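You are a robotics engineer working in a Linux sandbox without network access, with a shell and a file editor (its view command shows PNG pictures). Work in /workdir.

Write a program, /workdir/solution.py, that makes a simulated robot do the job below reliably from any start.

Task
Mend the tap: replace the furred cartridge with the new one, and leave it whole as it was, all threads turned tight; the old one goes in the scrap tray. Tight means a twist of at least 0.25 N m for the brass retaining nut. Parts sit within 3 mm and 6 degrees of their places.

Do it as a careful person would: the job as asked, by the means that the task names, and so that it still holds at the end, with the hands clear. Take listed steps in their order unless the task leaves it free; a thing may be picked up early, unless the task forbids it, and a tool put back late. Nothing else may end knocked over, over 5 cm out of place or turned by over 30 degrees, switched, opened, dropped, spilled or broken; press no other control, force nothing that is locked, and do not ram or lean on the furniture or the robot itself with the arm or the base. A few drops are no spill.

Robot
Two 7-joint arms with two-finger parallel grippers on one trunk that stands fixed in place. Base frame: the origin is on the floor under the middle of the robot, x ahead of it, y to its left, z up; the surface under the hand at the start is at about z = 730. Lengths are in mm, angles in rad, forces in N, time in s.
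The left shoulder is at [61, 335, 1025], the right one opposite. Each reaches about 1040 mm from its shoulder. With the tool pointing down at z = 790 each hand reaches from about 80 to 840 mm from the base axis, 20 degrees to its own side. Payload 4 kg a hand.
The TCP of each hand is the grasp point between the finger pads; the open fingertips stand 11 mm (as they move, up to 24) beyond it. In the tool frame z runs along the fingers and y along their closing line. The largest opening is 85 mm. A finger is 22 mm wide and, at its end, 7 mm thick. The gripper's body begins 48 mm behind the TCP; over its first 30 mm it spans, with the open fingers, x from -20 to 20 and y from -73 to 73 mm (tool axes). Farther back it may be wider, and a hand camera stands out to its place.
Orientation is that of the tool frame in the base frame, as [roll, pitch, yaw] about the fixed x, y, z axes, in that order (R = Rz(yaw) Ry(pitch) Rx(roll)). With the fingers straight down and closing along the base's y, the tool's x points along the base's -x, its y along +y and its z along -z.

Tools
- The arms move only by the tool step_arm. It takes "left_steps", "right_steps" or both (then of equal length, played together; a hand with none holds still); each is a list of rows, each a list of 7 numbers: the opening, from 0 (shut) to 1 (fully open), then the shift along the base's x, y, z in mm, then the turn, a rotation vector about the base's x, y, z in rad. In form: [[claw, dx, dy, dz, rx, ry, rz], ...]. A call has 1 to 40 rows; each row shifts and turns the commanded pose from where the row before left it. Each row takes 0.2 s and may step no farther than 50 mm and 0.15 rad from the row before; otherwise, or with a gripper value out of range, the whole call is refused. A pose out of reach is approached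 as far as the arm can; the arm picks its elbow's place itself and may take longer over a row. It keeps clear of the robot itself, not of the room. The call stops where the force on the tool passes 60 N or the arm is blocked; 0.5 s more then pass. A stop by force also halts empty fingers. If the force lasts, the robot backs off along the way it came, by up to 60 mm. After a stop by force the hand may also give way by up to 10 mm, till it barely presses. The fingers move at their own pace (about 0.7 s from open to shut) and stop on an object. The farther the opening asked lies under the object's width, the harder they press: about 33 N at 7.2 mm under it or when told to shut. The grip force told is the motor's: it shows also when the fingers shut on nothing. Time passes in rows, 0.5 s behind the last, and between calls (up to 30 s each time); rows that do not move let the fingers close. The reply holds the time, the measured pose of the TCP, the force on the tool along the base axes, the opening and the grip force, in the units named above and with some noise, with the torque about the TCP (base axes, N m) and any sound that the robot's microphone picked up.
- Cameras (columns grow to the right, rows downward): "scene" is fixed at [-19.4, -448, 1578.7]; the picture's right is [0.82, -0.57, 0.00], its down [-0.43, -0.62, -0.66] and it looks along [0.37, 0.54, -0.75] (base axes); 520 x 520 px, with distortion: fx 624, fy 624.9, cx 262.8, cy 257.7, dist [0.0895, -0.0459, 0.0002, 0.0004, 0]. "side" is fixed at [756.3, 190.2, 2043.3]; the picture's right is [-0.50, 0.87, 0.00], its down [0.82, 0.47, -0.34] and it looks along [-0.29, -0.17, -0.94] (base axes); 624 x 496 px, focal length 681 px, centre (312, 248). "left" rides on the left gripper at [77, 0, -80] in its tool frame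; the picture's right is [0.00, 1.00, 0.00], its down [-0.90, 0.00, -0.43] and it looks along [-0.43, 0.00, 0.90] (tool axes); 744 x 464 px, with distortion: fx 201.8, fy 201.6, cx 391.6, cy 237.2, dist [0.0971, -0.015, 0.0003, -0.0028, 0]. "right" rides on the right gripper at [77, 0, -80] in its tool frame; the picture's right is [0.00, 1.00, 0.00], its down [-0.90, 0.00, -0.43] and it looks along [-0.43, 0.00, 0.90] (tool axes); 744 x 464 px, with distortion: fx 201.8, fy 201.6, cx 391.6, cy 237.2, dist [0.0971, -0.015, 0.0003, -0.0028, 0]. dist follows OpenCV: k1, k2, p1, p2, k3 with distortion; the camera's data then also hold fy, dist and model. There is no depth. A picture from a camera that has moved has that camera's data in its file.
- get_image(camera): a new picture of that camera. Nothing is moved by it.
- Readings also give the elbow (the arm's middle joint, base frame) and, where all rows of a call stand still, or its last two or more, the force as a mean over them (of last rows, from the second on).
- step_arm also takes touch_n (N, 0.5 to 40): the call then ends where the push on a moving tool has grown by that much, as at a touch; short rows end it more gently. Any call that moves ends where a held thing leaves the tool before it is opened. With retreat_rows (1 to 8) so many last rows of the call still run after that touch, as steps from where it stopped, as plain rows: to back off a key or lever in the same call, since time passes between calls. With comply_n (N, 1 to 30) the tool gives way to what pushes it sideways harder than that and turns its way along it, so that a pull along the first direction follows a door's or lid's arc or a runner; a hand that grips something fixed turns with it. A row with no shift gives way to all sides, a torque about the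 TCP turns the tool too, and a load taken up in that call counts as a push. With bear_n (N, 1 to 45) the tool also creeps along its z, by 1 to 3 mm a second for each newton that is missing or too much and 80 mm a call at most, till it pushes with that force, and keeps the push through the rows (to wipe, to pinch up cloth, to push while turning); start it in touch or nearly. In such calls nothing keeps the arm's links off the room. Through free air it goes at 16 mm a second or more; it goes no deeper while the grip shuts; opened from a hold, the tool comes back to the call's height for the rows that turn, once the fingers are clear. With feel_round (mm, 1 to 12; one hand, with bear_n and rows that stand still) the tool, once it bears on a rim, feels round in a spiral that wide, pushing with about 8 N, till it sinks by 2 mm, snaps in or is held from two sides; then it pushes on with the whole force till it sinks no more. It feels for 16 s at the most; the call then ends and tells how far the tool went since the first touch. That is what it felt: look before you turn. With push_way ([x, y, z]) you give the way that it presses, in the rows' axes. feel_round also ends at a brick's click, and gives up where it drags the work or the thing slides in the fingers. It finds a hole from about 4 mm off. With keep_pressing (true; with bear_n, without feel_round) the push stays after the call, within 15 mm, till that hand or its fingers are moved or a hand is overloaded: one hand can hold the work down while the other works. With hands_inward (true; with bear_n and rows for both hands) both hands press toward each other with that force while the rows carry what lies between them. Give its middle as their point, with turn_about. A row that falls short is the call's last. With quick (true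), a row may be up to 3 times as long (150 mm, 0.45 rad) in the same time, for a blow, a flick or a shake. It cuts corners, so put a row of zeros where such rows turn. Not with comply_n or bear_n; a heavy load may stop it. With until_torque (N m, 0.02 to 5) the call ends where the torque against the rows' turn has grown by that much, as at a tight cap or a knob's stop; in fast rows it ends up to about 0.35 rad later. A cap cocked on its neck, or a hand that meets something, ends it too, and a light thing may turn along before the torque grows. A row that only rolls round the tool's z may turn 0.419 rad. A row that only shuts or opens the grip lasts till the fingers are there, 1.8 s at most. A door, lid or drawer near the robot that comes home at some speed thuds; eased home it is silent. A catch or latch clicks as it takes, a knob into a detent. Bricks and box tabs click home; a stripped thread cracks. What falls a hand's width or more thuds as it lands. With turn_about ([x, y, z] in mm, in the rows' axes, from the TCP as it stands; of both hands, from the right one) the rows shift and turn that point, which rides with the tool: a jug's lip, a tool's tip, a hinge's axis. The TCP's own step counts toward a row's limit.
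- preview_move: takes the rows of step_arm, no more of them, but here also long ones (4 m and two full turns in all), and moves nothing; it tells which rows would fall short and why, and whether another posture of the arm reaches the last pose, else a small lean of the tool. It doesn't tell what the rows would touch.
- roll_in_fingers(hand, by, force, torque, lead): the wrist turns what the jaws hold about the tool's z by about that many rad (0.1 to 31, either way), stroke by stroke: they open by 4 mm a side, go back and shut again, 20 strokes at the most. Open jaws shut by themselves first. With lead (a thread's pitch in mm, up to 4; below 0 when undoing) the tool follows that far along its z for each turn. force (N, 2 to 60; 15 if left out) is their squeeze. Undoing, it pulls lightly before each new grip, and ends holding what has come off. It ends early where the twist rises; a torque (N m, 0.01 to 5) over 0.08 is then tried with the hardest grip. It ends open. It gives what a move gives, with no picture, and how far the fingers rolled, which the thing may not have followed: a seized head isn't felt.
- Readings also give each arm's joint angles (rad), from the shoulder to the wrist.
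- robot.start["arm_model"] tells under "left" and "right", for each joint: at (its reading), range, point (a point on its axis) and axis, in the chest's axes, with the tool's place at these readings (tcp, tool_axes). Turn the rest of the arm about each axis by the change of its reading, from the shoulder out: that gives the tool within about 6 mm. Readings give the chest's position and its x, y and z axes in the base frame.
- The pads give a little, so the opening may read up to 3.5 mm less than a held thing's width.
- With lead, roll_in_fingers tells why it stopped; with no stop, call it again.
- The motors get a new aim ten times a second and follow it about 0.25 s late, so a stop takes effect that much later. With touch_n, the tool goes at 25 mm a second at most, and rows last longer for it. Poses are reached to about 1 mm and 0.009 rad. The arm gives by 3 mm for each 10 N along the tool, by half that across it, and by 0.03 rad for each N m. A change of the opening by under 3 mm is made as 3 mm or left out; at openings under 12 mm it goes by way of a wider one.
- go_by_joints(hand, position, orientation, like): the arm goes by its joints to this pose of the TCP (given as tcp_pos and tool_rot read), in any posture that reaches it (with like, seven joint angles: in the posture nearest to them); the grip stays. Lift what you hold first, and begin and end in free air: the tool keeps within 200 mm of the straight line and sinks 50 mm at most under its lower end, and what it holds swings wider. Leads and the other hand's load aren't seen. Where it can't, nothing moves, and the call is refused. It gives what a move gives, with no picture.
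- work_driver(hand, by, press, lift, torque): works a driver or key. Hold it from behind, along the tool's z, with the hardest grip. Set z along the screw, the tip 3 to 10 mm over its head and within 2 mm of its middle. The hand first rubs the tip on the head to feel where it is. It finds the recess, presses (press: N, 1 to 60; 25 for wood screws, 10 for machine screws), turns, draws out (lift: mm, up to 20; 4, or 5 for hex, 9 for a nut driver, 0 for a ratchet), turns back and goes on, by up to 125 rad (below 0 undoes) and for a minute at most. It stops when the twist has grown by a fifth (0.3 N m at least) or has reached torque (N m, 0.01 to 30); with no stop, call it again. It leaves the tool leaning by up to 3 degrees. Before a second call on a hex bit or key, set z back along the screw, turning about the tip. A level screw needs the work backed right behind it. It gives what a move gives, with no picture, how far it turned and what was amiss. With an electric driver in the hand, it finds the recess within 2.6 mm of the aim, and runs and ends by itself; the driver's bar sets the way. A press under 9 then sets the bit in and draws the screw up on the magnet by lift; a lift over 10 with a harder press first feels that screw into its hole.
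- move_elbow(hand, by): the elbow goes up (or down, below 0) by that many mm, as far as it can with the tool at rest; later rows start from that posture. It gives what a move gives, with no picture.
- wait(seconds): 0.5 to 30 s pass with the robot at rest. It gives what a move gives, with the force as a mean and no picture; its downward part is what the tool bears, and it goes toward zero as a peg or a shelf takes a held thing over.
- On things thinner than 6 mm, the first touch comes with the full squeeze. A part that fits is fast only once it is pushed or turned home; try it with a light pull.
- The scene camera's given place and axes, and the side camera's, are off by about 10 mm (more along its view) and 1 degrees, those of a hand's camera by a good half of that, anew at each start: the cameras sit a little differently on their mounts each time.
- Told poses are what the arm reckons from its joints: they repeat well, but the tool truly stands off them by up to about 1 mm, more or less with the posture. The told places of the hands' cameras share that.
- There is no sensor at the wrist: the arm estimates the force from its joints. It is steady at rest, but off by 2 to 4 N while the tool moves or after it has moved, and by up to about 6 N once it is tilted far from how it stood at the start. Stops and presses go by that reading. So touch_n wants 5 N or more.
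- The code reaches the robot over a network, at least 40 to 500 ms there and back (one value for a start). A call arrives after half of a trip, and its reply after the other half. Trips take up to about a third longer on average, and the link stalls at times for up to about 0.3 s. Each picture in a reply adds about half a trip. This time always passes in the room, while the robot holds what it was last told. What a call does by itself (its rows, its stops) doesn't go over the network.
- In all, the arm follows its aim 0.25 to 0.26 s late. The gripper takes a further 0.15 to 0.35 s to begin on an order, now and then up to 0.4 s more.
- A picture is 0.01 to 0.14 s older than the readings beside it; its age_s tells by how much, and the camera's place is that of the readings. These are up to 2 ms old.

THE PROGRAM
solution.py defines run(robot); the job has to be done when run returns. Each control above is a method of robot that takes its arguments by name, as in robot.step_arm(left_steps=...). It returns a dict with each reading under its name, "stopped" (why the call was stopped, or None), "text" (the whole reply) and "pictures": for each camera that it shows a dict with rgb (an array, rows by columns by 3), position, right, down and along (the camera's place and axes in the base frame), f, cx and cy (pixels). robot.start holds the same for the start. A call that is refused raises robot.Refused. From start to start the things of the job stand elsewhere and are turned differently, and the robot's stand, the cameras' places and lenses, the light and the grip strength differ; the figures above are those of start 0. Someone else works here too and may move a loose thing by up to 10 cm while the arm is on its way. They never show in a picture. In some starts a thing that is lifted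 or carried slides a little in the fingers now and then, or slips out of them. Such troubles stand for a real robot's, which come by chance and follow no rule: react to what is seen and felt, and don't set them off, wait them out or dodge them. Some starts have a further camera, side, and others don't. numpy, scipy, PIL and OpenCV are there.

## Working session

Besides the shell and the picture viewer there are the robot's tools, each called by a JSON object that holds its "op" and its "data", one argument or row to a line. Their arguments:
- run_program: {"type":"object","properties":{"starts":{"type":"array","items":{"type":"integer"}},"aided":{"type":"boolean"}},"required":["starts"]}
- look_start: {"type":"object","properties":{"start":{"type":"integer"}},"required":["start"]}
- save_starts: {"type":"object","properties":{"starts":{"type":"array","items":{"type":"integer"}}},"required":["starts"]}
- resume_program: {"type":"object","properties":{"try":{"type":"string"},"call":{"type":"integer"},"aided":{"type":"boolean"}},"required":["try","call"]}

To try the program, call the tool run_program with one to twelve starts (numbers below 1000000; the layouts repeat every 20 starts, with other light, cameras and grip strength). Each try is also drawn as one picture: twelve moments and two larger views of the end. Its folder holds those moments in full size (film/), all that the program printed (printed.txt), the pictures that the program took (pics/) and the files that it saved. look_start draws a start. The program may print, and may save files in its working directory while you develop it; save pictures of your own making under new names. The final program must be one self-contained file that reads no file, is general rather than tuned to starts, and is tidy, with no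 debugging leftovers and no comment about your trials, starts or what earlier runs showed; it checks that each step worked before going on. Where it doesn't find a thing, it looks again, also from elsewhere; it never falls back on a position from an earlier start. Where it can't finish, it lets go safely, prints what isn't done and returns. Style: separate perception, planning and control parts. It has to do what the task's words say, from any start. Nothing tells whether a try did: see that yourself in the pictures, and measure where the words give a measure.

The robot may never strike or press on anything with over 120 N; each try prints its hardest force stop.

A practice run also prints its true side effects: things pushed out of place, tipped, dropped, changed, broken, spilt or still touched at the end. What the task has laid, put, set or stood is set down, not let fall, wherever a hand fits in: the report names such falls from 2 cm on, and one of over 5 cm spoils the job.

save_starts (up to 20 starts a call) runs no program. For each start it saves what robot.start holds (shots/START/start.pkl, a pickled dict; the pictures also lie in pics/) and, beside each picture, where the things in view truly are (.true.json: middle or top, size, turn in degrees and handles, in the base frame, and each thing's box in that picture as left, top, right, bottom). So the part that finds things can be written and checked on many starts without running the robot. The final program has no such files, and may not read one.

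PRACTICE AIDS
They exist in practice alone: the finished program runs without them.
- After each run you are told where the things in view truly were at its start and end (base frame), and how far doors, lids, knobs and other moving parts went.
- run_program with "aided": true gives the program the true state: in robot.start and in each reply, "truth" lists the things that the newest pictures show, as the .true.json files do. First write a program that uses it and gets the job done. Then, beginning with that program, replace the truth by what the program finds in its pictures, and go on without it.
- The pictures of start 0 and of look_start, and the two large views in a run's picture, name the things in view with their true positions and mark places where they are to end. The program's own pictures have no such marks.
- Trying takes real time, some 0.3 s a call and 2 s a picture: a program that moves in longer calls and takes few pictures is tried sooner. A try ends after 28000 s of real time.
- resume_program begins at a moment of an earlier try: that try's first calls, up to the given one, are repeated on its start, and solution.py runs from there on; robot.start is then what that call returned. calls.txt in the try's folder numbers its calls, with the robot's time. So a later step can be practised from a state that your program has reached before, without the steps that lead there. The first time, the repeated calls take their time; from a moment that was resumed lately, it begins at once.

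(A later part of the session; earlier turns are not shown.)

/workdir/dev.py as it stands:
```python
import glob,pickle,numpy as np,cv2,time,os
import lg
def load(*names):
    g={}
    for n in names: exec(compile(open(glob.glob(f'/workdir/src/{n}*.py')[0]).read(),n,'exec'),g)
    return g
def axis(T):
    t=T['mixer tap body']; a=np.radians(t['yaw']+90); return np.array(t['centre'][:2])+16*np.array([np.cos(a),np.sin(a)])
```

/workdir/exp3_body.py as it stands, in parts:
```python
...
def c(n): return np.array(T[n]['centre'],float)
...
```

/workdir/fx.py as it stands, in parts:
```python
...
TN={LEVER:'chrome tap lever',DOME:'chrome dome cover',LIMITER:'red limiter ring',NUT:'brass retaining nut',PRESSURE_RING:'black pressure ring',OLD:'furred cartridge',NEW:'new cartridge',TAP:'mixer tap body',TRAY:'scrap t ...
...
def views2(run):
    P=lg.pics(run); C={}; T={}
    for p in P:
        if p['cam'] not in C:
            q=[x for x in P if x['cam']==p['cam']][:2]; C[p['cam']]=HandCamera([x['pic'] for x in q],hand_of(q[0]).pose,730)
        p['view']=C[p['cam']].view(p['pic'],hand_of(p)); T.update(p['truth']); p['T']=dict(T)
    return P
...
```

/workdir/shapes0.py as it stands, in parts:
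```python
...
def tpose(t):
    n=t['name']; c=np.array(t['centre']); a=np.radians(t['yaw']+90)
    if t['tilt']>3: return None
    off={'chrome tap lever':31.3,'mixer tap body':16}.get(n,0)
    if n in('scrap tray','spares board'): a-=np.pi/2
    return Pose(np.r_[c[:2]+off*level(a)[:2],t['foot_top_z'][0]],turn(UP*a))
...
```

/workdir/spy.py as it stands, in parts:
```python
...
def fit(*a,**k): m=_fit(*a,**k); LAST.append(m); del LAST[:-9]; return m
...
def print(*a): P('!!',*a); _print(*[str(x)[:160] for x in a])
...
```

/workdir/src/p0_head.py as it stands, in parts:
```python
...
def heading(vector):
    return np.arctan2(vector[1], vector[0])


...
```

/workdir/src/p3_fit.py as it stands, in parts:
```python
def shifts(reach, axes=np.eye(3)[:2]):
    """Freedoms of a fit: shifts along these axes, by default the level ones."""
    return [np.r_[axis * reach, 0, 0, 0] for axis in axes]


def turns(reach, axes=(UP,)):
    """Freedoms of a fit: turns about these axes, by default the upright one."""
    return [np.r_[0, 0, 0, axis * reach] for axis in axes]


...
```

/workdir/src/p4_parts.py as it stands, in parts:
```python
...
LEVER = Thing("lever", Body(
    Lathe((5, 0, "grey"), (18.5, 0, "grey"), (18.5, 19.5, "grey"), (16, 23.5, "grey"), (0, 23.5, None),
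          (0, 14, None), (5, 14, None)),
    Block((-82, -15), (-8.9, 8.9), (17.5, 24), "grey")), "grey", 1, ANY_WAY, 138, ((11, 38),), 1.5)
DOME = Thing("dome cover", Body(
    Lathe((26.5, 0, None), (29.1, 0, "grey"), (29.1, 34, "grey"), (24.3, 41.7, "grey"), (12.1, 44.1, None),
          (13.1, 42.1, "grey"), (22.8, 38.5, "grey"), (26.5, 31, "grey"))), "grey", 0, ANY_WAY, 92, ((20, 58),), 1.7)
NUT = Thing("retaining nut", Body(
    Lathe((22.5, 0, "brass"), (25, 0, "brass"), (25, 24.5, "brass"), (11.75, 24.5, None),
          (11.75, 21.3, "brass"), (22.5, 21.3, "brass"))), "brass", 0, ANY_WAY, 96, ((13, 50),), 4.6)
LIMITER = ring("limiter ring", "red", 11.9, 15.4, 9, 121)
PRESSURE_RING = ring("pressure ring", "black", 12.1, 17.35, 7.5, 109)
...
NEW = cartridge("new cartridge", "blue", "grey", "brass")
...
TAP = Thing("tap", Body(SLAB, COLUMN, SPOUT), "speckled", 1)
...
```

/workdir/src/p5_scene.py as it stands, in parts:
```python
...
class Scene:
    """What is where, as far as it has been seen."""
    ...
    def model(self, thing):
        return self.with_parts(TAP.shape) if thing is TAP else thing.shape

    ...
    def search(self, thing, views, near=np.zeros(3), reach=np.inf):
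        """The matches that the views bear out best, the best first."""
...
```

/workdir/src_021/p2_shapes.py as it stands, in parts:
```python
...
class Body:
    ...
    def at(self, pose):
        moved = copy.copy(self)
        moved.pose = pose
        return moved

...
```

```bash
cd /workdir; cat > st.py <<'E'
import re,sys,glob,collections,numpy as np
D=collections.defaultdict(list)
for f in sorted(sum([glob.glob(f'/workdir/runs/{r}*/out.txt') for r in sys.argv[1:]],[])):
    tag=''
    for l in open(f):
        m=re.match(r'\s+#\d+ pic\d+ (\S+)',l)
        if m: tag=[x for x in m[1].split('/') if x not in('look','picture','advance','look_at')]; tag=tag[-1] if tag else 'after'
        m=re.match(r'\* (follow|held|seated|examine) (.*?) (True|False|m\d).*m(-?[\d.]+)\(e(\S+) w(\S+) c(\S+) s([\d.]+)\)(.*)',l)
        if m:
            e=re.search(r'err \[(.*?)\]',m[9]) or re.search(r'\[(.*?)\]',m[9]); e=[float(x) for x in e[1].split()] if e else [np.nan]*3
            D[m[1],m[2],tag].append([float(m[i]) for i in range(4,9)]+e)
for k,v in sorted(D.items()):
    v=np.array(v); print('%-44s n%-3d m%.2f/%.2f e%.2f w%.2f c%.2f s%.2f'%(' '.join(k),len(v),v[:,0].min(),np.median(v[:,0]),*v[:,1:5].min(0)),'mean',np.round(np.nanmean(v[:,5:],0),1),'max',np.round(np.nanmax(np.abs(v[:,5:]),0),1))
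E
python st.py 023; grep -E 'lever' runs/023_start83/out.txt | cut -c1-170 | tail -7; grep cpu runs/023*/out.txt
```

```text
examine lever find                           n1   m0.68/0.68 e0.71 w0.53 c0.69 s1.00 mean [ 0.3  0.2 -1. ] max [0.3 0.2 1. ]
examine limiter ring find                    n1   m0.55/0.55 e0.55 w0.55 c0.90 s1.00 mean [ 0.9 -1.1  0.5] max [0.9 1.1 0.5]
examine tap find                             n1   m0.45/0.45 e0.45 w0.43 c0.92 s0.99 mean [ 1.2  0.2 -0.5] max [1.2 0.2 0.5]
follow dome cover after                      n9   m0.54/0.65 e0.54 w0.52 c0.37 s0.59 mean [-0.3  0.2  0. ] max [1.6 1.  0. ]
follow dome cover approach                   n9   m0.52/0.65 e0.65 w0.59 c0.32 s1.00 mean [-0.5  0.4  0. ] max [2. 1. 0.]
follow furred cartridge after                n8   m0.41/0.46 e0.41 w0.36 c0.65 s1.00 mean [ 0.  -0.   0.5] max [0.8 0.9 0.5]
follow lever after                           n9   m0.38/0.55 e0.57 w0.38 c0.78 s0.41 mean [-0.2 -0.1 -1. ] max [2. 1. 1.]
follow lever approach                        n12  m0.26/0.70 e0.26 w0.36 c0.57 s0.76 mean [-0.1 -0.5 -1. ] max [1.2 2.3 1. ]
follow limiter ring after                    n8   m0.47/0.49 e0.47 w0.47 c0.72 s1.00 mean [0.4 0.  0.5] max [1.1 0.8 0.5]
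follow limiter ring approach                 n9   m0.47/0.50 e0.47 w0.46 c0.74 s1.00 mean [ 0.6 -0.1  0.5] max [1.3 0.7 0.5]
follow new cartridge after                   n4   m0.53/0.56 e0.53 w0.48 c0.55 s1.00 mean [-0.6  0.2  0.4] max [1.2 0.5 0.5]
follow new cartridge approach                n12  m0.46/0.54 e0.46 w0.40 c0.62 s1.00 mean [-0.3 -0.2  0.3] max [1.2 1.1 1. ]
follow pressure ring after                   n8   m0.57/0.61 e0.57 w0.52 c0.61 s1.00 mean [-0.3 -0.3 -0.2] max [1.4 1.4 0.2]
follow pressure ring approach                n12  m0.16/0.61 e0.17 w0.14 c0.26 s0.59 mean [-0.9 -0.2 -0.2] max [5.1 2.9 0.2]
follow retaining nut after                   n8   m0.66/0.79 e0.66 w0.69 c0.89 s1.00 mean [-0.4  0.   0.2] max [1.3 0.9 0.2]
follow retaining nut approach                n8   m0.67/0.78 e0.67 w0.68 c0.89 s1.00 mean [-0.4  0.3  0.2] max [1.2 0.9 0.2]
follow scrap tray set_down                   n8   m0.38/0.42 e0.38 w0.36 c0.71 s0.74 mean [ 0.6 -0.2  0. ] max [1.7 1.5 0. ]
follow tap approach                          n49  m0.23/0.47 e0.28 w0.24 c0.61 s0.44 mean [-0.4  0.1 -0.5] max [2.8 1.  0.5]
follow tap insert                            n51  m0.36/0.42 e0.36 w0.37 c0.59 s1.00 mean [-0.5  0.2 -0.5] max [2.9 1.1 0.5]
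follow tap mount                             n48  m0.40/0.47 e0.40 w0.36 c0.63 s0.89 mean [-0.6  0.2 -0.5] max [2.7 0.9 0.5]
follow tap steady                            n17  m0.39/0.43 e0.39 w0.37 c0.71 s0.99 mean [-0.7  0.1 -0.5] max [1.7 1.5 0.5]
held dome cover insert                       n9   m0.55/0.74 e0.61 w0.55 c0.36 s0.99 mean [-1.2 -0.1 -0.3] max [2.1 0.5 0.9]
held dome cover set_down                     n9   m0.54/0.68 e0.59 w0.57 c0.33 s0.55 mean [-0.1  0.  -0.7] max [1.5 0.7 1.4]
held furred cartridge set_down               n8   m0.36/0.53 e0.36 w0.27 c0.53 s0.76 mean [ 0.4  0.  -0.4] max [1.5 0.8 3.8]
held lever insert                            n8   m0.52/0.61 e0.52 w0.40 c0.64 s0.83 mean [-0.3 -0.  -0.8] max [1.  1.  1.6]
held lever set_down                          n9   m0.35/0.47 e0.37 w0.35 c0.67 s0.41 mean [-0.3 -0.  -0.2] max [1.5 2.7 0.8]
held limiter ring insert                     n8   m0.48/0.50 e0.48 w0.38 c0.81 s0.94 mean [ 0.2 -0.   0.4] max [1.1 0.8 1. ]
held limiter ring set_down                   n8   m0.44/0.56 e0.47 w0.34 c0.65 s0.94 mean [0.4 0.2 0.2] max [1.1 1.3 0.6]
held new cartridge insert                    n9   m0.39/0.45 e0.39 w0.38 c0.72 s0.86 mean [-0.6 -0.  -0.2] max [1.4 1.3 1.4]
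held new cartridge set_down                  n4   m0.45/0.50 e0.45 w0.42 c0.55 s0.89 mean [-0.2  0.  -0.6] max [1.3 0.5 1.5]
held pressure ring insert                    n8   m0.52/0.56 e0.53 w0.40 c0.81 s0.94 mean [-0.3 -0.1  0. ] max [1.7 0.9 0.7]
held pressure ring set_down                  n8   m0.56/0.59 e0.60 w0.43 c0.72 s0.92 mean [-0.8 -0.1 -0.7] max [1.2 0.8 1.3]
held retaining nut insert                    n9   m0.63/0.71 e0.63 w0.57 c0.86 s0.63 mean [-0.4 -0.2 -0.3] max [1.2 1.2 1.3]
held retaining nut set_down                  n8   m0.67/0.74 e0.67 w0.62 c0.67 s0.64 mean [-0.4 -0.1 -0.4] max [1.6 0.8 0.8]
seated dome cover mount                      n8   m0.55/0.60 e0.55 w0.52 c0.84 s0.90 mean [ 0.   0.  -0.1] max [0.  0.  0.2]
seated lever mount                           n8   m0.37/0.51 e0.37 w0.32 c0.89 s0.69 mean [ 0.   0.1 -0.5] max [0.  0.5 0.8]
seated limiter ring mount                    n8   m0.41/0.44 e0.41 w0.40 c0.58 s0.77 mean [0.  0.  0.5] max [0.  0.  0.9]
seated new cartridge mount                   n8   m0.43/0.45 e0.43 w0.33 c0.69 s0.69 mean [0.  0.  0.1] max [0.  0.  0.8]
seated pressure ring mount                   n8   m0.31/0.39 e0.34 w0.25 c0.71 s0.57 mean [0.  0.  0.7] max [0.  0.  2.3]
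seated retaining nut mount                   n8   m0.41/0.42 e0.41 w0.37 c0.65 s0.85 mean [ 0.   0.  -1.2] max [0. 0. 2.]
* held lever m0.43(e0.43 w0.47 c0.68 s0.78) -> m0.43(e0.43 w0.47 c0.68 s0.78) moved [0.  0.  1.2] 0.5deg err [-0.5  0.4 -0.8] tilt 0/1
* follow lever True m0.51(e0.66 w0.39 c0.81 s1.00) err [ 0.   0.2 -1. ] tilt 0/0 0s
* plan lever left [590. 117. 755.] [ 0.02 -0.   -0.  ] -> [581. -20. 868.] 0 True 0.1s
* follow lever True m0.71(e0.71 w0.59 c0.62 s1.00) err [ 0.   0.8 -1. ] tilt 0/0 0s
* plan lever left [590. 117. 755.] [ 0.02 -0.   -0.  ] -> [581. -20. 868.] 0 True 0.1s
* held lever m0.62(e0.62 w0.65 c0.63 s0.82) -> m0.66(e0.66 w0.65 c0.64 s0.83) moved [ 0.  0. -0.] 0.8deg err [-0.   0.8 -0.9] tilt 0/0
* seated lever True m0.47(e0.47 w0.41 c0.90 s0.74) [-0.   0.5 -0.5] [868.0, 894.0]
runs/023_start66/out.txt:cpu 65.355164173
runs/023_start67/out.txt:cpu 69.974836837
runs/023_start68/out.txt:cpu 71.616060361
runs/023_start69/out.txt:cpu 99.673289469
runs/023_start81/out.txt:cpu 70.862074029
runs/023_start83/out.txt:cpu 70.06086246
runs/023_start84/out.txt:cpu 128.45621528
runs/023_start85/out.txt:cpu 94.389612832
```

```bash
cd /workdir; grep -E -B3 -A3 'follow (pressure ring|lever) True m0.[12]|search (pressure|lever)' runs/023_start{66,67,68,69,83,85,81}/out.txt | grep -E '\*' | cut -c14-190; cat > t28.py <<'E'
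from fx import *
import sys
for run in sys.argv[1:]:
    P=views2(run); print(run)
    for i in range(len(P)-4,len(P)):
        p=P[i]; T=p['T']; o=[p['tag'].split('/')[-3]]
        for th in (TAP,LEVER):
            if TN[th] not in p['truth']: continue
            t=tpose(T[TN[th]]); S=Scene(); S.mounted=[NEW,PRESSURE_RING,NUT,LIMITER,DOME]+[LEVER]*(i==len(P)-1)
            if th is LEVER and i<len(P)-2: t.pos[2]=730
            m=fit(S.model(th).at(t),[p['view']],[],shifts(4)+turns(.1)); o.append('%s true %.0f seen %.1f'%(th.name,np.degrees(heading(t.rot[:,0])),np.degrees(heading(m.body.pose.rot[:,0]))))
        print('  ',*o,'hand %.1f'%np.degrees(heading(p['view'].cover[0].pose.rot[:,0])))
    del P
E
OMP_NUM_THREADS=1 python t28.py 023_start83 023_start81 023_start85
```

```text
t67/out.txt-* plan pressure ring left [378. 216. 755.] [ 0.  0. -0.] -> [481.  80. 839.] 0 True 0.1s
t67/out.txt:* search pressure ring ['m0.61(e0.61 w0.59 c0.67 s1.00) [429. 260. 734.]'] err [-5.1 -2.9 -0.2] tilt 0/0 2s
t67/out.txt:* follow pressure ring True m0.17(e0.26 w0.21 c0.26 s0.68) err [-5.1 -2.9 -0.2] tilt 0/0 2s
t67/out.txt-* plan pressure ring left [429. 260. 755.] [-0.52  0.   -0.  ] -> [481.  80. 839.] 0 True 0.1s
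t68/out.txt-* plan pressure ring left [606. 213. 755.] [ 0.  0. -0.] -> [529.  79. 839.] 0 True 0.1s
t68/out.txt:* search pressure ring ['m0.61(e0.61 w0.60 c0.78 s1.00) [634. 157. 734.]'] err [-3.4  2.4 -0.2] tilt 0/0 2s
t68/out.txt:* follow pressure ring True m0.17(e0.17 w0.21 c0.67 s1.00) err [-3.4  2.4 -0.2] tilt 0/0 2s
t68/out.txt-* plan pressure ring left [634. 157. 755.] [ 1.05  0.   -0.  ] -> [529.  79. 839.] 0 True 0.1s
t69/out.txt-* plan lever left [542.  18. 755.] [ 0.04 -0.   -0.  ] -> [ 531. -119.  868.] 0 True 0.1s
t69/out.txt:* search lever ['m0.67(e0.67 w0.54 c0.71 s1.00) [585.  54. 744.]'] err [-1.1 -2.3 -1. ] tilt 0/0 21s
t69/out.txt:* follow lever True m0.26(e0.26 w0.36 c0.57 s1.00) err [-1.1 -2.3 -1. ] tilt 0/0 21s
t69/out.txt-* plan lever left [597.  55. 757.] [ 0.12  0.04 -0.3 ] -> [551.  18. 730.] 0 False 0.1s
t69/out.txt:* search lever ['m0.64(e0.64 w0.53 c0.74 s1.00) [605.  67. 744.]'] err [ 0.2 -1.8 -1. ] tilt 0/0 12s
t69/out.txt-* follow lever True m0.36(e0.36 w0.47 c0.59 s0.76) err [ 0.2 -1.8 -1. ] tilt 0/0 12s
t69/out.txt-* plan lever left [613.  67. 757.] [ 0.09  0.06 -0.66] -> [560.  18. 730.] 0 False 0.1s
t83/out.txt-* plan pressure ring right [ 480. -159.  755.] [ 0.  0. -0.] -> [582. -20. 839.] 0 True 0.1s
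t83/out.txt:* search pressure ring ['m0.72(e0.72 w0.66 c0.52 s1.00) [ 422. -160.  734.]'] err [-1.1 -0.8 -0.2] tilt 0/0 2s
t83/out.txt:* follow pressure ring True m0.16(e0.17 w0.14 c0.50 s0.59) err [-1.1 -0.8 -0.2] tilt 0/0 2s
t83/out.txt-* plan pressure ring right [ 422. -160.  755.] [ 0.  0. -0.] -> [582. -20. 839.] 0 True 0.1s
023_start83
   approach tap true 0 seen 0.0 lever true 1 seen 1.1 hand 1.1
   take tap true 0 seen -0.0 lever true 1 seen 1.0 hand 1.5
   insert tap true 0 seen 0.0 lever true 0 seen -0.7 hand 0.6
   mount tap true 0 seen 0.0 lever true 3 seen 1.9 hand 0.3
023_start81
   approach tap true 0 seen -0.2 lever true 3 seen 3.6 hand 3.7
   take tap true 0 seen 0.2 lever true 3 seen 2.4 hand 3.7
   insert tap true 0 seen 0.0 lever true 1 seen -0.4 hand 1.6
   mount tap true 0 seen -0.2 lever true 2 seen 1.4 hand -0.1
023_start85
   approach tap true -1 seen -0.5 lever true -4 seen -3.8 hand -2.4
   take tap true -1 seen -0.4 lever true -4 seen -3.5 hand -3.7
   insert tap true -1 seen -0.5 lever true -1 seen -0.6 hand -0.7
   mount tap true -1 seen -0.8 lever true -1 seen -0.9 hand -0.1
```

```bash
cd /workdir; cat > mv.sh <<'E'
for f in $(ls /workdir/runs/$1*/out.txt); do python - $f <<'P'
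import re,sys
f=sys.argv[1]; prev=''
for l in open(f):
    m=re.match(r'\* held (.*?) m(\S+?)\(.*-> m(\S+?)\(.*moved \[(.*?)\] (\S+)deg (.*)',l)
    if m and (max(abs(float(x)) for x in m[4].split())>1.6 or float(m[5])>2 or float(m[3])<.33): print(f.split('/')[-2],m[1],m[2],m[3],m[4],m[5],m[6])
    if 'left the tool' in l and '#' in l and 'press' not in l: print(f.split('/')[-2],l.strip()[:110])
P
done
E
bash mv.sh 023; grep -E 'insert' runs/023*/out.txt | grep -c pic; for s in 66 67 68 69 81 83 84 85; do echo -n "$s: "; grep -E '^\* held' runs/023_start$s/out.txt | awk '{printf "%s ",$3}'; echo; done
```

```text
023_start68 retaining nut 0.50 0.78 -1.8 -0.  -1.3 1.8 err [-1.6 -0.4 -0.5] tilt 2/2
023_start68 lever 0.08 0.52 -1.4 -0.  -8.6 15.6 err [ 0.9 -0.3  0.9] tilt 16/16
023_start85 furred cartridge 0.16 0.36 -3.7  0.  -3.6 5.4 err [ 1.5  0.4 -3.8] tilt 5/0
51
66: lever dome limiter retaining pressure furred new pressure retaining limiter dome lever 
67: lever dome limiter retaining pressure furred new new pressure retaining limiter dome lever 
68: lever dome limiter retaining pressure furred new pressure retaining limiter dome lever 
69: lever dome limiter retaining pressure furred new pressure retaining limiter dome lever lever 
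81: lever dome limiter retaining pressure furred new pressure retaining limiter dome lever 
83: lever dome limiter retaining pressure furred new new pressure retaining limiter dome lever 
84: lever dome limiter retaining pressure furred new new pressure retaining limiter dome dome lever 
85: lever dome limiter retaining pressure furred new new new pressure retaining retaining limiter dome dome lever 
```

```bash
cd /workdir; grep -B6 -A16 'held lever m0.08' runs/023_start68/out.txt | sed 's#advance/##; s/tilt 0\/0//' | cut -c1-170; grep -E '^\* (plan|held)' runs/023_start85/out.txt | tail -22 | cut -c1-150 | sed -E 's/\(e[^)]*\)//g'; grep -A22 'held new cartridge' runs/023_start67/out.txt | head -30 | sed 's#advance/##; s/tilt 0\/0//' | cut -c1-150
```

```text
  #435 t664 take r [549.4, -56.9, 755.5] F [0.6, -1.0, -0.7] Tz 0.17 op 58.0   
  #436 t665 take r [549.4, -56.8, 755.4] F [0.8, -0.8, -0.7] Tz 0.16 op 37.9   
  #437 pic53 take/look/picture
  #438 t667 take r [549.0, -57.3, 769.9] F [1.5, 0.0, -2.5] Tz 0.01 op 37.9   
  #439 t670 mount/insert/travel r [495.2, 81.1, 926.9] F [0.4, 0.1, -1.6] Tz 0.03 op 37.9   
  #440 pic54 mount/insert/look/picture
* held lever m0.08(e0.14 w0.06 c0.68 s0.93) -> m0.52(e0.57 w0.40 c0.69 s1.00) moved [-1.4 -0.  -8.6] 15.6deg err [ 0.9 -0.3  0.9] tilt 16/16
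* follow tap True m0.50(e0.50 w0.52 c0.78 s1.00) err [-1.7  0.1 -0.5]  0s
  #441 t672 mount/insert r [535.8, 80.4, 924.3] F [1.6, 0.8, -0.5] Tz -0.12 op 37.9   
  #442 t674 mount/insert r [536.2, 80.5, 913.9] F [2.3, 0.8, -0.8] Tz 0.03 op 37.9   
  #443 t675 mount/insert r [537.3, 79.9, 903.2] F [4.0, 1.1, -1.1] Tz 0.11 op 37.9   
  #444 t676 mount/insert r [537.4, 79.9, 903.2] F [5.1, 0.9, -0.5] Tz 0.08 op 37.9   
  #445 t676 mount/insert r [537.5, 79.8, 903.1] F [4.9, 0.9, -0.6] Tz 0.04 op 37.9   
  #446 t677 mount/insert r [537.5, 80.0, 903.1] F [6.7, 0.8, -1.4] Tz 0.06 op 37.9   
  #447 t679 mount/insert r [537.6, 80.1, 899.3] F [1.4, 1.1, 0.3] Tz -0.04 op 37.9 ): the force on the tool changed by as muc  
  #448 t680 mount/open_hand r [537.6, 80.1, 899.3] F [0.6, 1.3, -0.1] Tz -0.03 op 58.0   
  #449 t682 mount/open_hand r [537.9, 80.0, 954.4] F [1.1, 0.0, 0.5] Tz -0.1 op 58.0   
  #450 t683 mount/press r [537.8, 80.3, 953.7] F [0.8, 0.1, -0.2] Tz -0.1 op 9.9   
  #451 t684 mount/press r [529.4, 80.7, 927.4] F [1.0, 0.4, -0.3] Tz 0.16 op 9.9   
  #452 t686 mount/press r [529.3, 80.6, 918.9] F [1.2, 0.5, -0.4] Tz 0.1 op 9.7 ): the force on the tool changed by as muc  
  #453 t686 mount/press r [529.4, 80.8, 918.8] F [0.4, -0.1, 3.4] Tz 0.09 op 9.7   
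  #454 t687 mount/press r [529.6, 81.0, 918.7] F [-0.6, -1.2, 7.6] Tz 0.08 op 9.7   
  #455 t688 mount/press r [529.5, 80.9, 918.6] F [0.2, -1.0, 11.6] Tz 0.09 op 9.9   
* plan new cartridge left [352.  80. 758.] [ 0.   -0.    0.66] -> [366.  51. 730.] 0 False 0.1s
* held new cartridge m0.49 -> m0.49 moved [ 0.   0.  -0.1] 0.0deg err [ 0.6 -0.4 -1.5] tilt 0/0
* plan new cartridge left [366.  50. 795.] [0. 0. 0.] -> [533. -70. 802.] 0 True 0.1s
* plan new cartridge left [366.  50. 795.] [0. 0. 0.] -> [533. -70. 802.] 0 True 0.1s
* held new cartridge m0.47 -> m0.47 moved [0. 0. 0.] 0.0deg err [-0.4  0.2  0.6] tilt 0/0
* plan pressure ring right [364. -63. 755.] [ 0.  0. -0.] -> [532. -70. 839.] 0 True 0.1s
* plan pressure ring right [364. -63. 755.] [ 0.  0. -0.] -> [532. -70. 839.] 0 True 0.1s
* held pressure ring m0.52 -> m0.52 moved [0.  0.  0.1] 0.0deg err [ 0.3 -0.5 -0. ] tilt 0/0
* plan retaining nut right [ 414. -243.  755.] [ 0.  0. -0.] -> [533. -70. 826.] 0 True 0.1s
* plan retaining nut right [ 414. -243.  755.] [ 0.  0. -0.] -> [533. -70. 826.] 0 True 0.1s
* held retaining nut m0.67 -> m0.67 moved [ 0.   0.  -0.4] 0.0deg err [-0.4 -0.4 -0.3] tilt 0/0
* held retaining nut m0.67 -> m0.67 moved [0. 0. 0.] 0.0deg err [-0.5 -0.4 -1.3] tilt 0/0
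* plan limiter ring right [ 394. -136.  755.] [ 0.  0. -0.] -> [532. -70. 851.] 0 True 0.1s
* plan limiter ring right [ 394. -136.  755.] [ 0.  0. -0.] -> [532. -70. 851.] 0 True 0.1s
* held limiter ring m0.50 -> m0.50 moved [0.  0.  0.2] 0.0deg err [ 0.5 -0.4  0.2] tilt 0/0
* plan dome cover left [655.  70. 761.] [-2.62  0.    0.  ] -> [532. -70. 822.] 0 True 0.2s
* plan dome cover left [656.  71. 761.] [-2.62  0.    0.  ] -> [532. -70. 822.] 0 True 0.1s
* held dome cover m0.72 -> m0.72 moved [0.  0.  0.2] 0.0deg err [-1.9  0.1 -0.4] tilt 0/0
* held dome cover m0.72 -> m0.72 moved [ 0.  0. -0.] 0.0deg err [-2.1 -0.3 -0.4] tilt 0/0
* plan lever left [543.  71. 755.] [-0.04 -0.    0.  ] -> [530. -70. 868.] 0 True 0.1s
* plan lever left [543.  70. 755.] [-0.06 -0.    0.  ] -> [530. -70. 868.] 0 True 0.1s
* held lever m0.69 -> m0.69 moved [0.  0.  0.1] 0.0deg err [-0.6 -0.1 -0.6] tilt 0/0
* held new cartridge m0.44(e0.44 w0.44 c0.75 s0.88) -> m0.44(e0.44 w0.44 c0.75 s0.88) moved [0.  0.  0.8] 0.0deg err [-0.9  0.5 -0.6] tilt 0/1
* follow tap True m0.36(e0.36 w0.39 c0.73 s1.00) err [ 0.1  0.4 -0.5]  0s
  #206 t387 mount/insert l [481.2, 79.9, 914.0] F [-2.0, -0.1, 0.0] Tz -0.06 op 22.1   
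  #207 t388 mount/insert l [481.8, 81.0, 913.8] F [-2.1, 0.0, 0.1] Tz -0.07 op 22.1   
  #208 t389 mount/insert l [481.7, 81.1, 913.7] F [-2.1, -0.1, 0.0] Tz -0.08 op 22.1   
  #209 t390 mount/insert l [481.7, 81.1, 913.8] F [-2.0, 0.0, 0.1] Tz -0.07 op 22.1   
  #210 t392 mount/insert l [481.3, 79.9, 904.9] F [-1.6, 0.0, 0.4] Tz -0.07 op 22.1   
  #211 t393 mount/insert l [482.3, 80.5, 905.1] F [-1.6, -0.1, 0.9] Tz 0.04 op 22.1   
  #212 t394 mount/insert l [482.2, 80.5, 904.9] F [-1.5, 0.0, 0.9] Tz 0.05 op 22.1   
  #213 t395 mount/insert l [481.5, 79.9, 904.5] F [-1.4, 0.0, 1.3] Tz 0.05 op 22.1   
  #214 t396 mount/insert l [480.8, 80.6, 894.8] F [-4.6, 0.7, 4.6] Tz -0.09 op 22.1   
  #215 t397 mount/insert l [480.5, 80.8, 894.3] F [-5.4, 0.3, 2.2] Tz -0.06 op 22.1   
  #216 t398 mount/insert l [480.9, 80.7, 893.3] F [-4.2, 0.3, 1.8] Tz -0.06 op 22.1   
  #217 t399 mount/insert l [481.0, 80.7, 893.4] F [-5.2, 0.7, 2.9] Tz -0.06 op 22.1   
  #218 t401 mount/insert l [481.0, 80.9, 882.5] F [-7.4, 0.3, 2.0] Tz -0.12 op 22.1   
  #219 t402 mount/insert l [481.0, 81.0, 882.2] F [-7.3, 0.4, 2.6] Tz -0.12 op 22.1   
  #220 t402 mount/insert l [481.2, 80.5, 882.3] F [-7.0, 0.2, 0.7] Tz -0.1 op 22.1   
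  #221 t404 mount/insert l [481.3, 81.1, 882.3] F [-7.5, 0.3, 0.0] Tz -0.21 op 22.1   
  #222 t405 mount/insert l [480.8, 80.9, 874.2] F [-2.0, -0.8, -0.7] Tz -0.13 op 22.1 : the force on the tool changed by as much  
  #223 t408 mount/insert l [481.4, 80.6, 914.5] F [-0.9, -0.6, 0.0] Tz -0.19 op 22.1   
  #224 t410 mount/insert/travel l [447.3, 80.8, 919.7] F [-1.4, -1.2, -0.2] Tz -0.06 op 22.1   
  #225 pic33 mount/insert/look/picture
* held new cartridge m0.46(e0.46 w0.47 c0.77 s0.87) -> m0.46(e0.46 w0.47 c0.77 s0.87) moved [ 0.   0.  -0.5] 0.0deg err [-1.3  0.7 -1.4] tilt 0/2
* follow tap True m0.38(e0.38 w0.42 c0.72 s1.00) err [-0.3  0.7 -0.5]  0s
  #226 t411 mount/insert l [480.7, 80.5, 913.9] F [-1.1, -1.0, -1.3] Tz -0.09 op 22.1   
  #227 t412 mount/insert l [482.1, 81.3, 914.3] F [-0.7, -1.0, -0.8] Tz -0.16 op 22.1   
  #228 t413 mount/insert l [481.3, 80.7, 913.7] F [-0.6, -0.9, -1.1] Tz -0.11 op 22.1   
  #229 t415 mount/insert l [481.3, 80.9, 904.6] F [-0.7, -0.4, -1.1] Tz -0.04 op 22.1   
  #230 t416 mount/insert l [481.7, 81.3, 894.1] F [-0.6, -0.2, 0.3] Tz -0.09 op 22.1   
  #231 t417 mount/insert l [481.7, 81.1, 894.4] F [-0.2, -0.3, 0.2] Tz -0.08 op 22.1   
```

```bash
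cd /workdir && ls && wc -l src/* && cat mk.sh && cat src/p0_head.py src/p1_camera.py
```

```text
__pycache__
aided1.py
aided2.py
aided3.py
chk.py
cols.pkl
dev.py
exp1.py
exp2.py
exp3_body.py
fx.py
lg.py
lib0.py
mk.sh
mont.py
mounts.pkl
mounts2.pkl
mv.sh
o1.txt
o2.txt
o3.txt
pics
runs
shapes0.py
shots
solution.py
spy.py
src
src_021
src_old
st.py
start0
t1.py
t10.py
t11.py
t12.py
t13.py
t14.py
t15.py
t16.py
t17.py
t18.py
t19.py
t2.py
t20.py
t21.py
t22.py
t23.py
t24.py
t25.py
t26.py
t27.py
t28.py
t29.py
t3.py
t30.py
t4.py
t5.py
t6.py
t7.py
t8.py
t9.py
view
   77 src/p0_head.py
   88 src/p1_camera.py
  192 src/p2_shapes.py
   90 src/p3_fit.py
   58 src/p4_parts.py
  218 src/p5_scene.py
  183 src/p6_plan.py
  119 src/p7_arm.py
  394 src/p8_job.py
 1419 total
#!/bin/bash
cd /workdir
{ for f in src/p*.py; do cat $f; echo; echo; done; for f in "$@"; do cat $f; done; } | python -c "import sys;print(sys.stdin.read().rstrip())" > solution.py
python -c "import solution"
import contextlib
import copy
import functools
import itertools
from dataclasses import dataclass, replace

import cv2
import numpy as np
from scipy.spatial.transform import Rotation

UP = np.array([0.0, 0.0, 1.0])
OPEN = 85.0
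FLIP = np.diag([1.0, -1.0, -1.0])
NO_POINTS = np.zeros((0, 3))


def first(count, items):
    return itertools.islice(items, count)


def turn(vector):
    """Rotation matrix (or matrices) of a rotation vector (or vectors)."""
    return Rotation.from_rotvec(np.asarray(vector, float)).as_matrix()


def turn_between(old, new):
    return Rotation.from_matrix(new @ old.T).as_rotvec()


def wrap(angle):
    return (angle + np.pi) % (2 * np.pi) - np.pi


def heading(vector):
    return np.arctan2(vector[1], vector[0])


def level(angle):
    """The level unit vector with that heading."""
    return np.array([np.cos(angle), np.sin(angle), 0.0])


class Pose:
    """A frame: its origin and, as columns, its axes."""

    def __init__(self, pos=(0, 0, 0), rot=np.eye(3)):
        self.pos, self.rot = np.array(pos, float), rot

    def __matmul__(self, inner):
        return Pose(self.outward(inner.pos), self.rot @ inner.rot)

    def inverse(self):
        return Pose(-self.pos @ self.rot, self.rot.T)

    def outward(self, points):
        return points @ self.rot.T + self.pos

    def inward(self, points):
        return (points - self.pos) @ self.rot

    def shifted(self, shift):
        return Pose(self.pos + shift, self.rot)

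    def raised(self, height):
        return self.shifted(UP * height)


def attitude(yaw, swing=np.zeros(3)):
    """Tool axes: fingers down, camera toward `yaw`, and all that swung about a level axis."""
    return turn(swing) @ turn(UP * yaw) @ FLIP


def yaw_and_swing(rot):
    """The inverse of `attitude`."""
    swing = np.cross(-UP, rot[:, 2])
    swing *= np.arccos(np.clip(-rot[2, 2], -1, 1)) / max(np.linalg.norm(swing), 1e-9)
    return heading(turn(-swing) @ rot[:, 0]), swing
# Brightness, red against green and blue against green (logarithms, the table's wood being 0): mean, spread.
COLOURS = {
    "wood": ((0.0, 0.0, 0.0), (0.6, 0.07, 0.07)),
    "board": ((0.25, -0.03, -0.11), (0.25, 0.04, 0.05)),
    "grey": ((0.3, -0.22, 0.22), (0.7, 0.08, 0.08)),
    "black": ((-1.3, -0.18, 0.18), (0.45, 0.14, 0.14)),
    "red": ((-1.0, 0.65, 0.12), (0.7, 0.25, 0.15)),
    "blue": ((-0.5, -0.5, 0.58), (0.7, 0.16, 0.18)),
    "brass": ((-0.2, 0.05, -0.6), (0.9, 0.2, 0.25)),
    "olive": ((-0.5, -0.11, -0.08), (0.5, 0.06, 0.08)),
}


class View:
    """One picture with its lens, the camera's pose, the table's colour in it and what hides part of it."""

    def __init__(self, picture, camera, wood=None, cover=()):
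        self.camera, self.eye, self.wood, self.cover = camera, camera.pos, wood, list(cover)
        self.rgb, self.layers = picture["rgb"].astype(np.float32), {}
        self.focal = np.float32([picture["f"], picture.get("fy", picture["f"])])
        self.centre = np.float32([picture["cx"], picture["cy"]])
        self.dist = np.float32(picture.get("dist", np.zeros(5)))

    def project(self, points):
        """Pixels (column, row) of points; what is out of sight lands far outside."""
        x, y, depth = np.moveaxis(self.camera.inward(points).astype(np.float32), -1, 0)
        x, y = x / np.maximum(depth, 1), y / np.maximum(depth, 1)
        r2 = x * x + y * y
        k1, k2, p1, p2, k3 = self.dist
        gain = 1 + r2 * (k1 + r2 * (k2 + r2 * k3)) + 2 * (p1 * y + p2 * x)
        pixels = np.stack([(x * gain + p2 * r2) * self.focal[0] + self.centre[0],
                           (y * gain + p1 * r2) * self.focal[1] + self.centre[1]], -1)
        pixels[(r2 > 4.5) | (depth < 1)] = -1e4
        return pixels

    def shows(self, points, cover):
        """Which points lie in the picture and behind none of those bodies."""
        pixels = self.project(points)
        seen = np.all((pixels > 0) & (pixels < np.array(self.rgb.shape[1::-1]) - 1), -1)
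        rays = self.eye - points
        ends = self.eye - 25 * rays / np.linalg.norm(rays, axis=-1, keepdims=True)
        for body in cover + self.cover:
            seen[seen] = ~body.hides(points[seen], ends[seen])
        return seen

    def layer(self, kind, blur=0.0):
        """A picture of how well each pixel has a colour, is "speckled", or lies on "edges" (by doubled angle)."""
        if (kind, blur) in self.layers:
            return self.layers[kind, blur]
        if blur:
            layer = smooth(self.layer(kind), blur)
        elif kind in COLOURS:
            tones = np.log((smooth(self.rgb, 0.6) + 6) / (self.wood + 6))
            mean, spread = COLOURS[kind]
            off = (tones @ np.array([[0, 1, 0], [1, -1, -1], [0, 0, 1]]) - mean) / spread
            layer = 1 / (1 + (np.sum(off ** 2, 2) / 4) ** 2)
        else:
            tones = smooth(np.log(self.rgb + 30), 0.6)
            across, down = (cv2.Sobel(tones, -1, *way, scale=1 / 8) for way in ((1, 0), (0, 1)))
            edges = np.dstack([(across ** 2 - down ** 2).sum(2), 2 * (across * down).sum(2)])
            energy = smooth((across ** 2 + down ** 2).sum(2), 2.5)
            if kind == "edges":
                layer = edges / (2 * energy + 0.002)[..., None]
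            else:
                corners = energy - np.linalg.norm(smooth(edges, 2.5), axis=2)
                layer = self.layer("grey") * corners / (corners + 0.005)
        self.layers[kind, blur] = layer.astype(np.float32)
        return self.layers[kind, blur]

    def without(self, bodies):
        """The same view, but blind to the edges that these bodies account for."""
        view, edges = copy.copy(self), self.layer("edges").copy()
        for body in bodies:
            points = body.marks(self.eye)[0]
            points = points[self.shows(points, bodies)]
            radii = 1.5 + 1.5 * self.focal[0] / np.linalg.norm(points - self.eye, axis=1)
            for (column, row), radius in zip(self.project(points), radii):
                cv2.circle(edges, (round(column), round(row)), round(radius), (0, 0), -1)
        view.layers = {("edges", 0.0): edges}
        return view

    def sample(self, image, points):
        """The values of an image where a two-dimensional array of points is seen; 0 outside."""
        return cv2.remap(image, self.project(points), None, cv2.INTER_LINEAR)


def smooth(image, blur):
    return cv2.GaussianBlur(image, (0, 0), blur)
```

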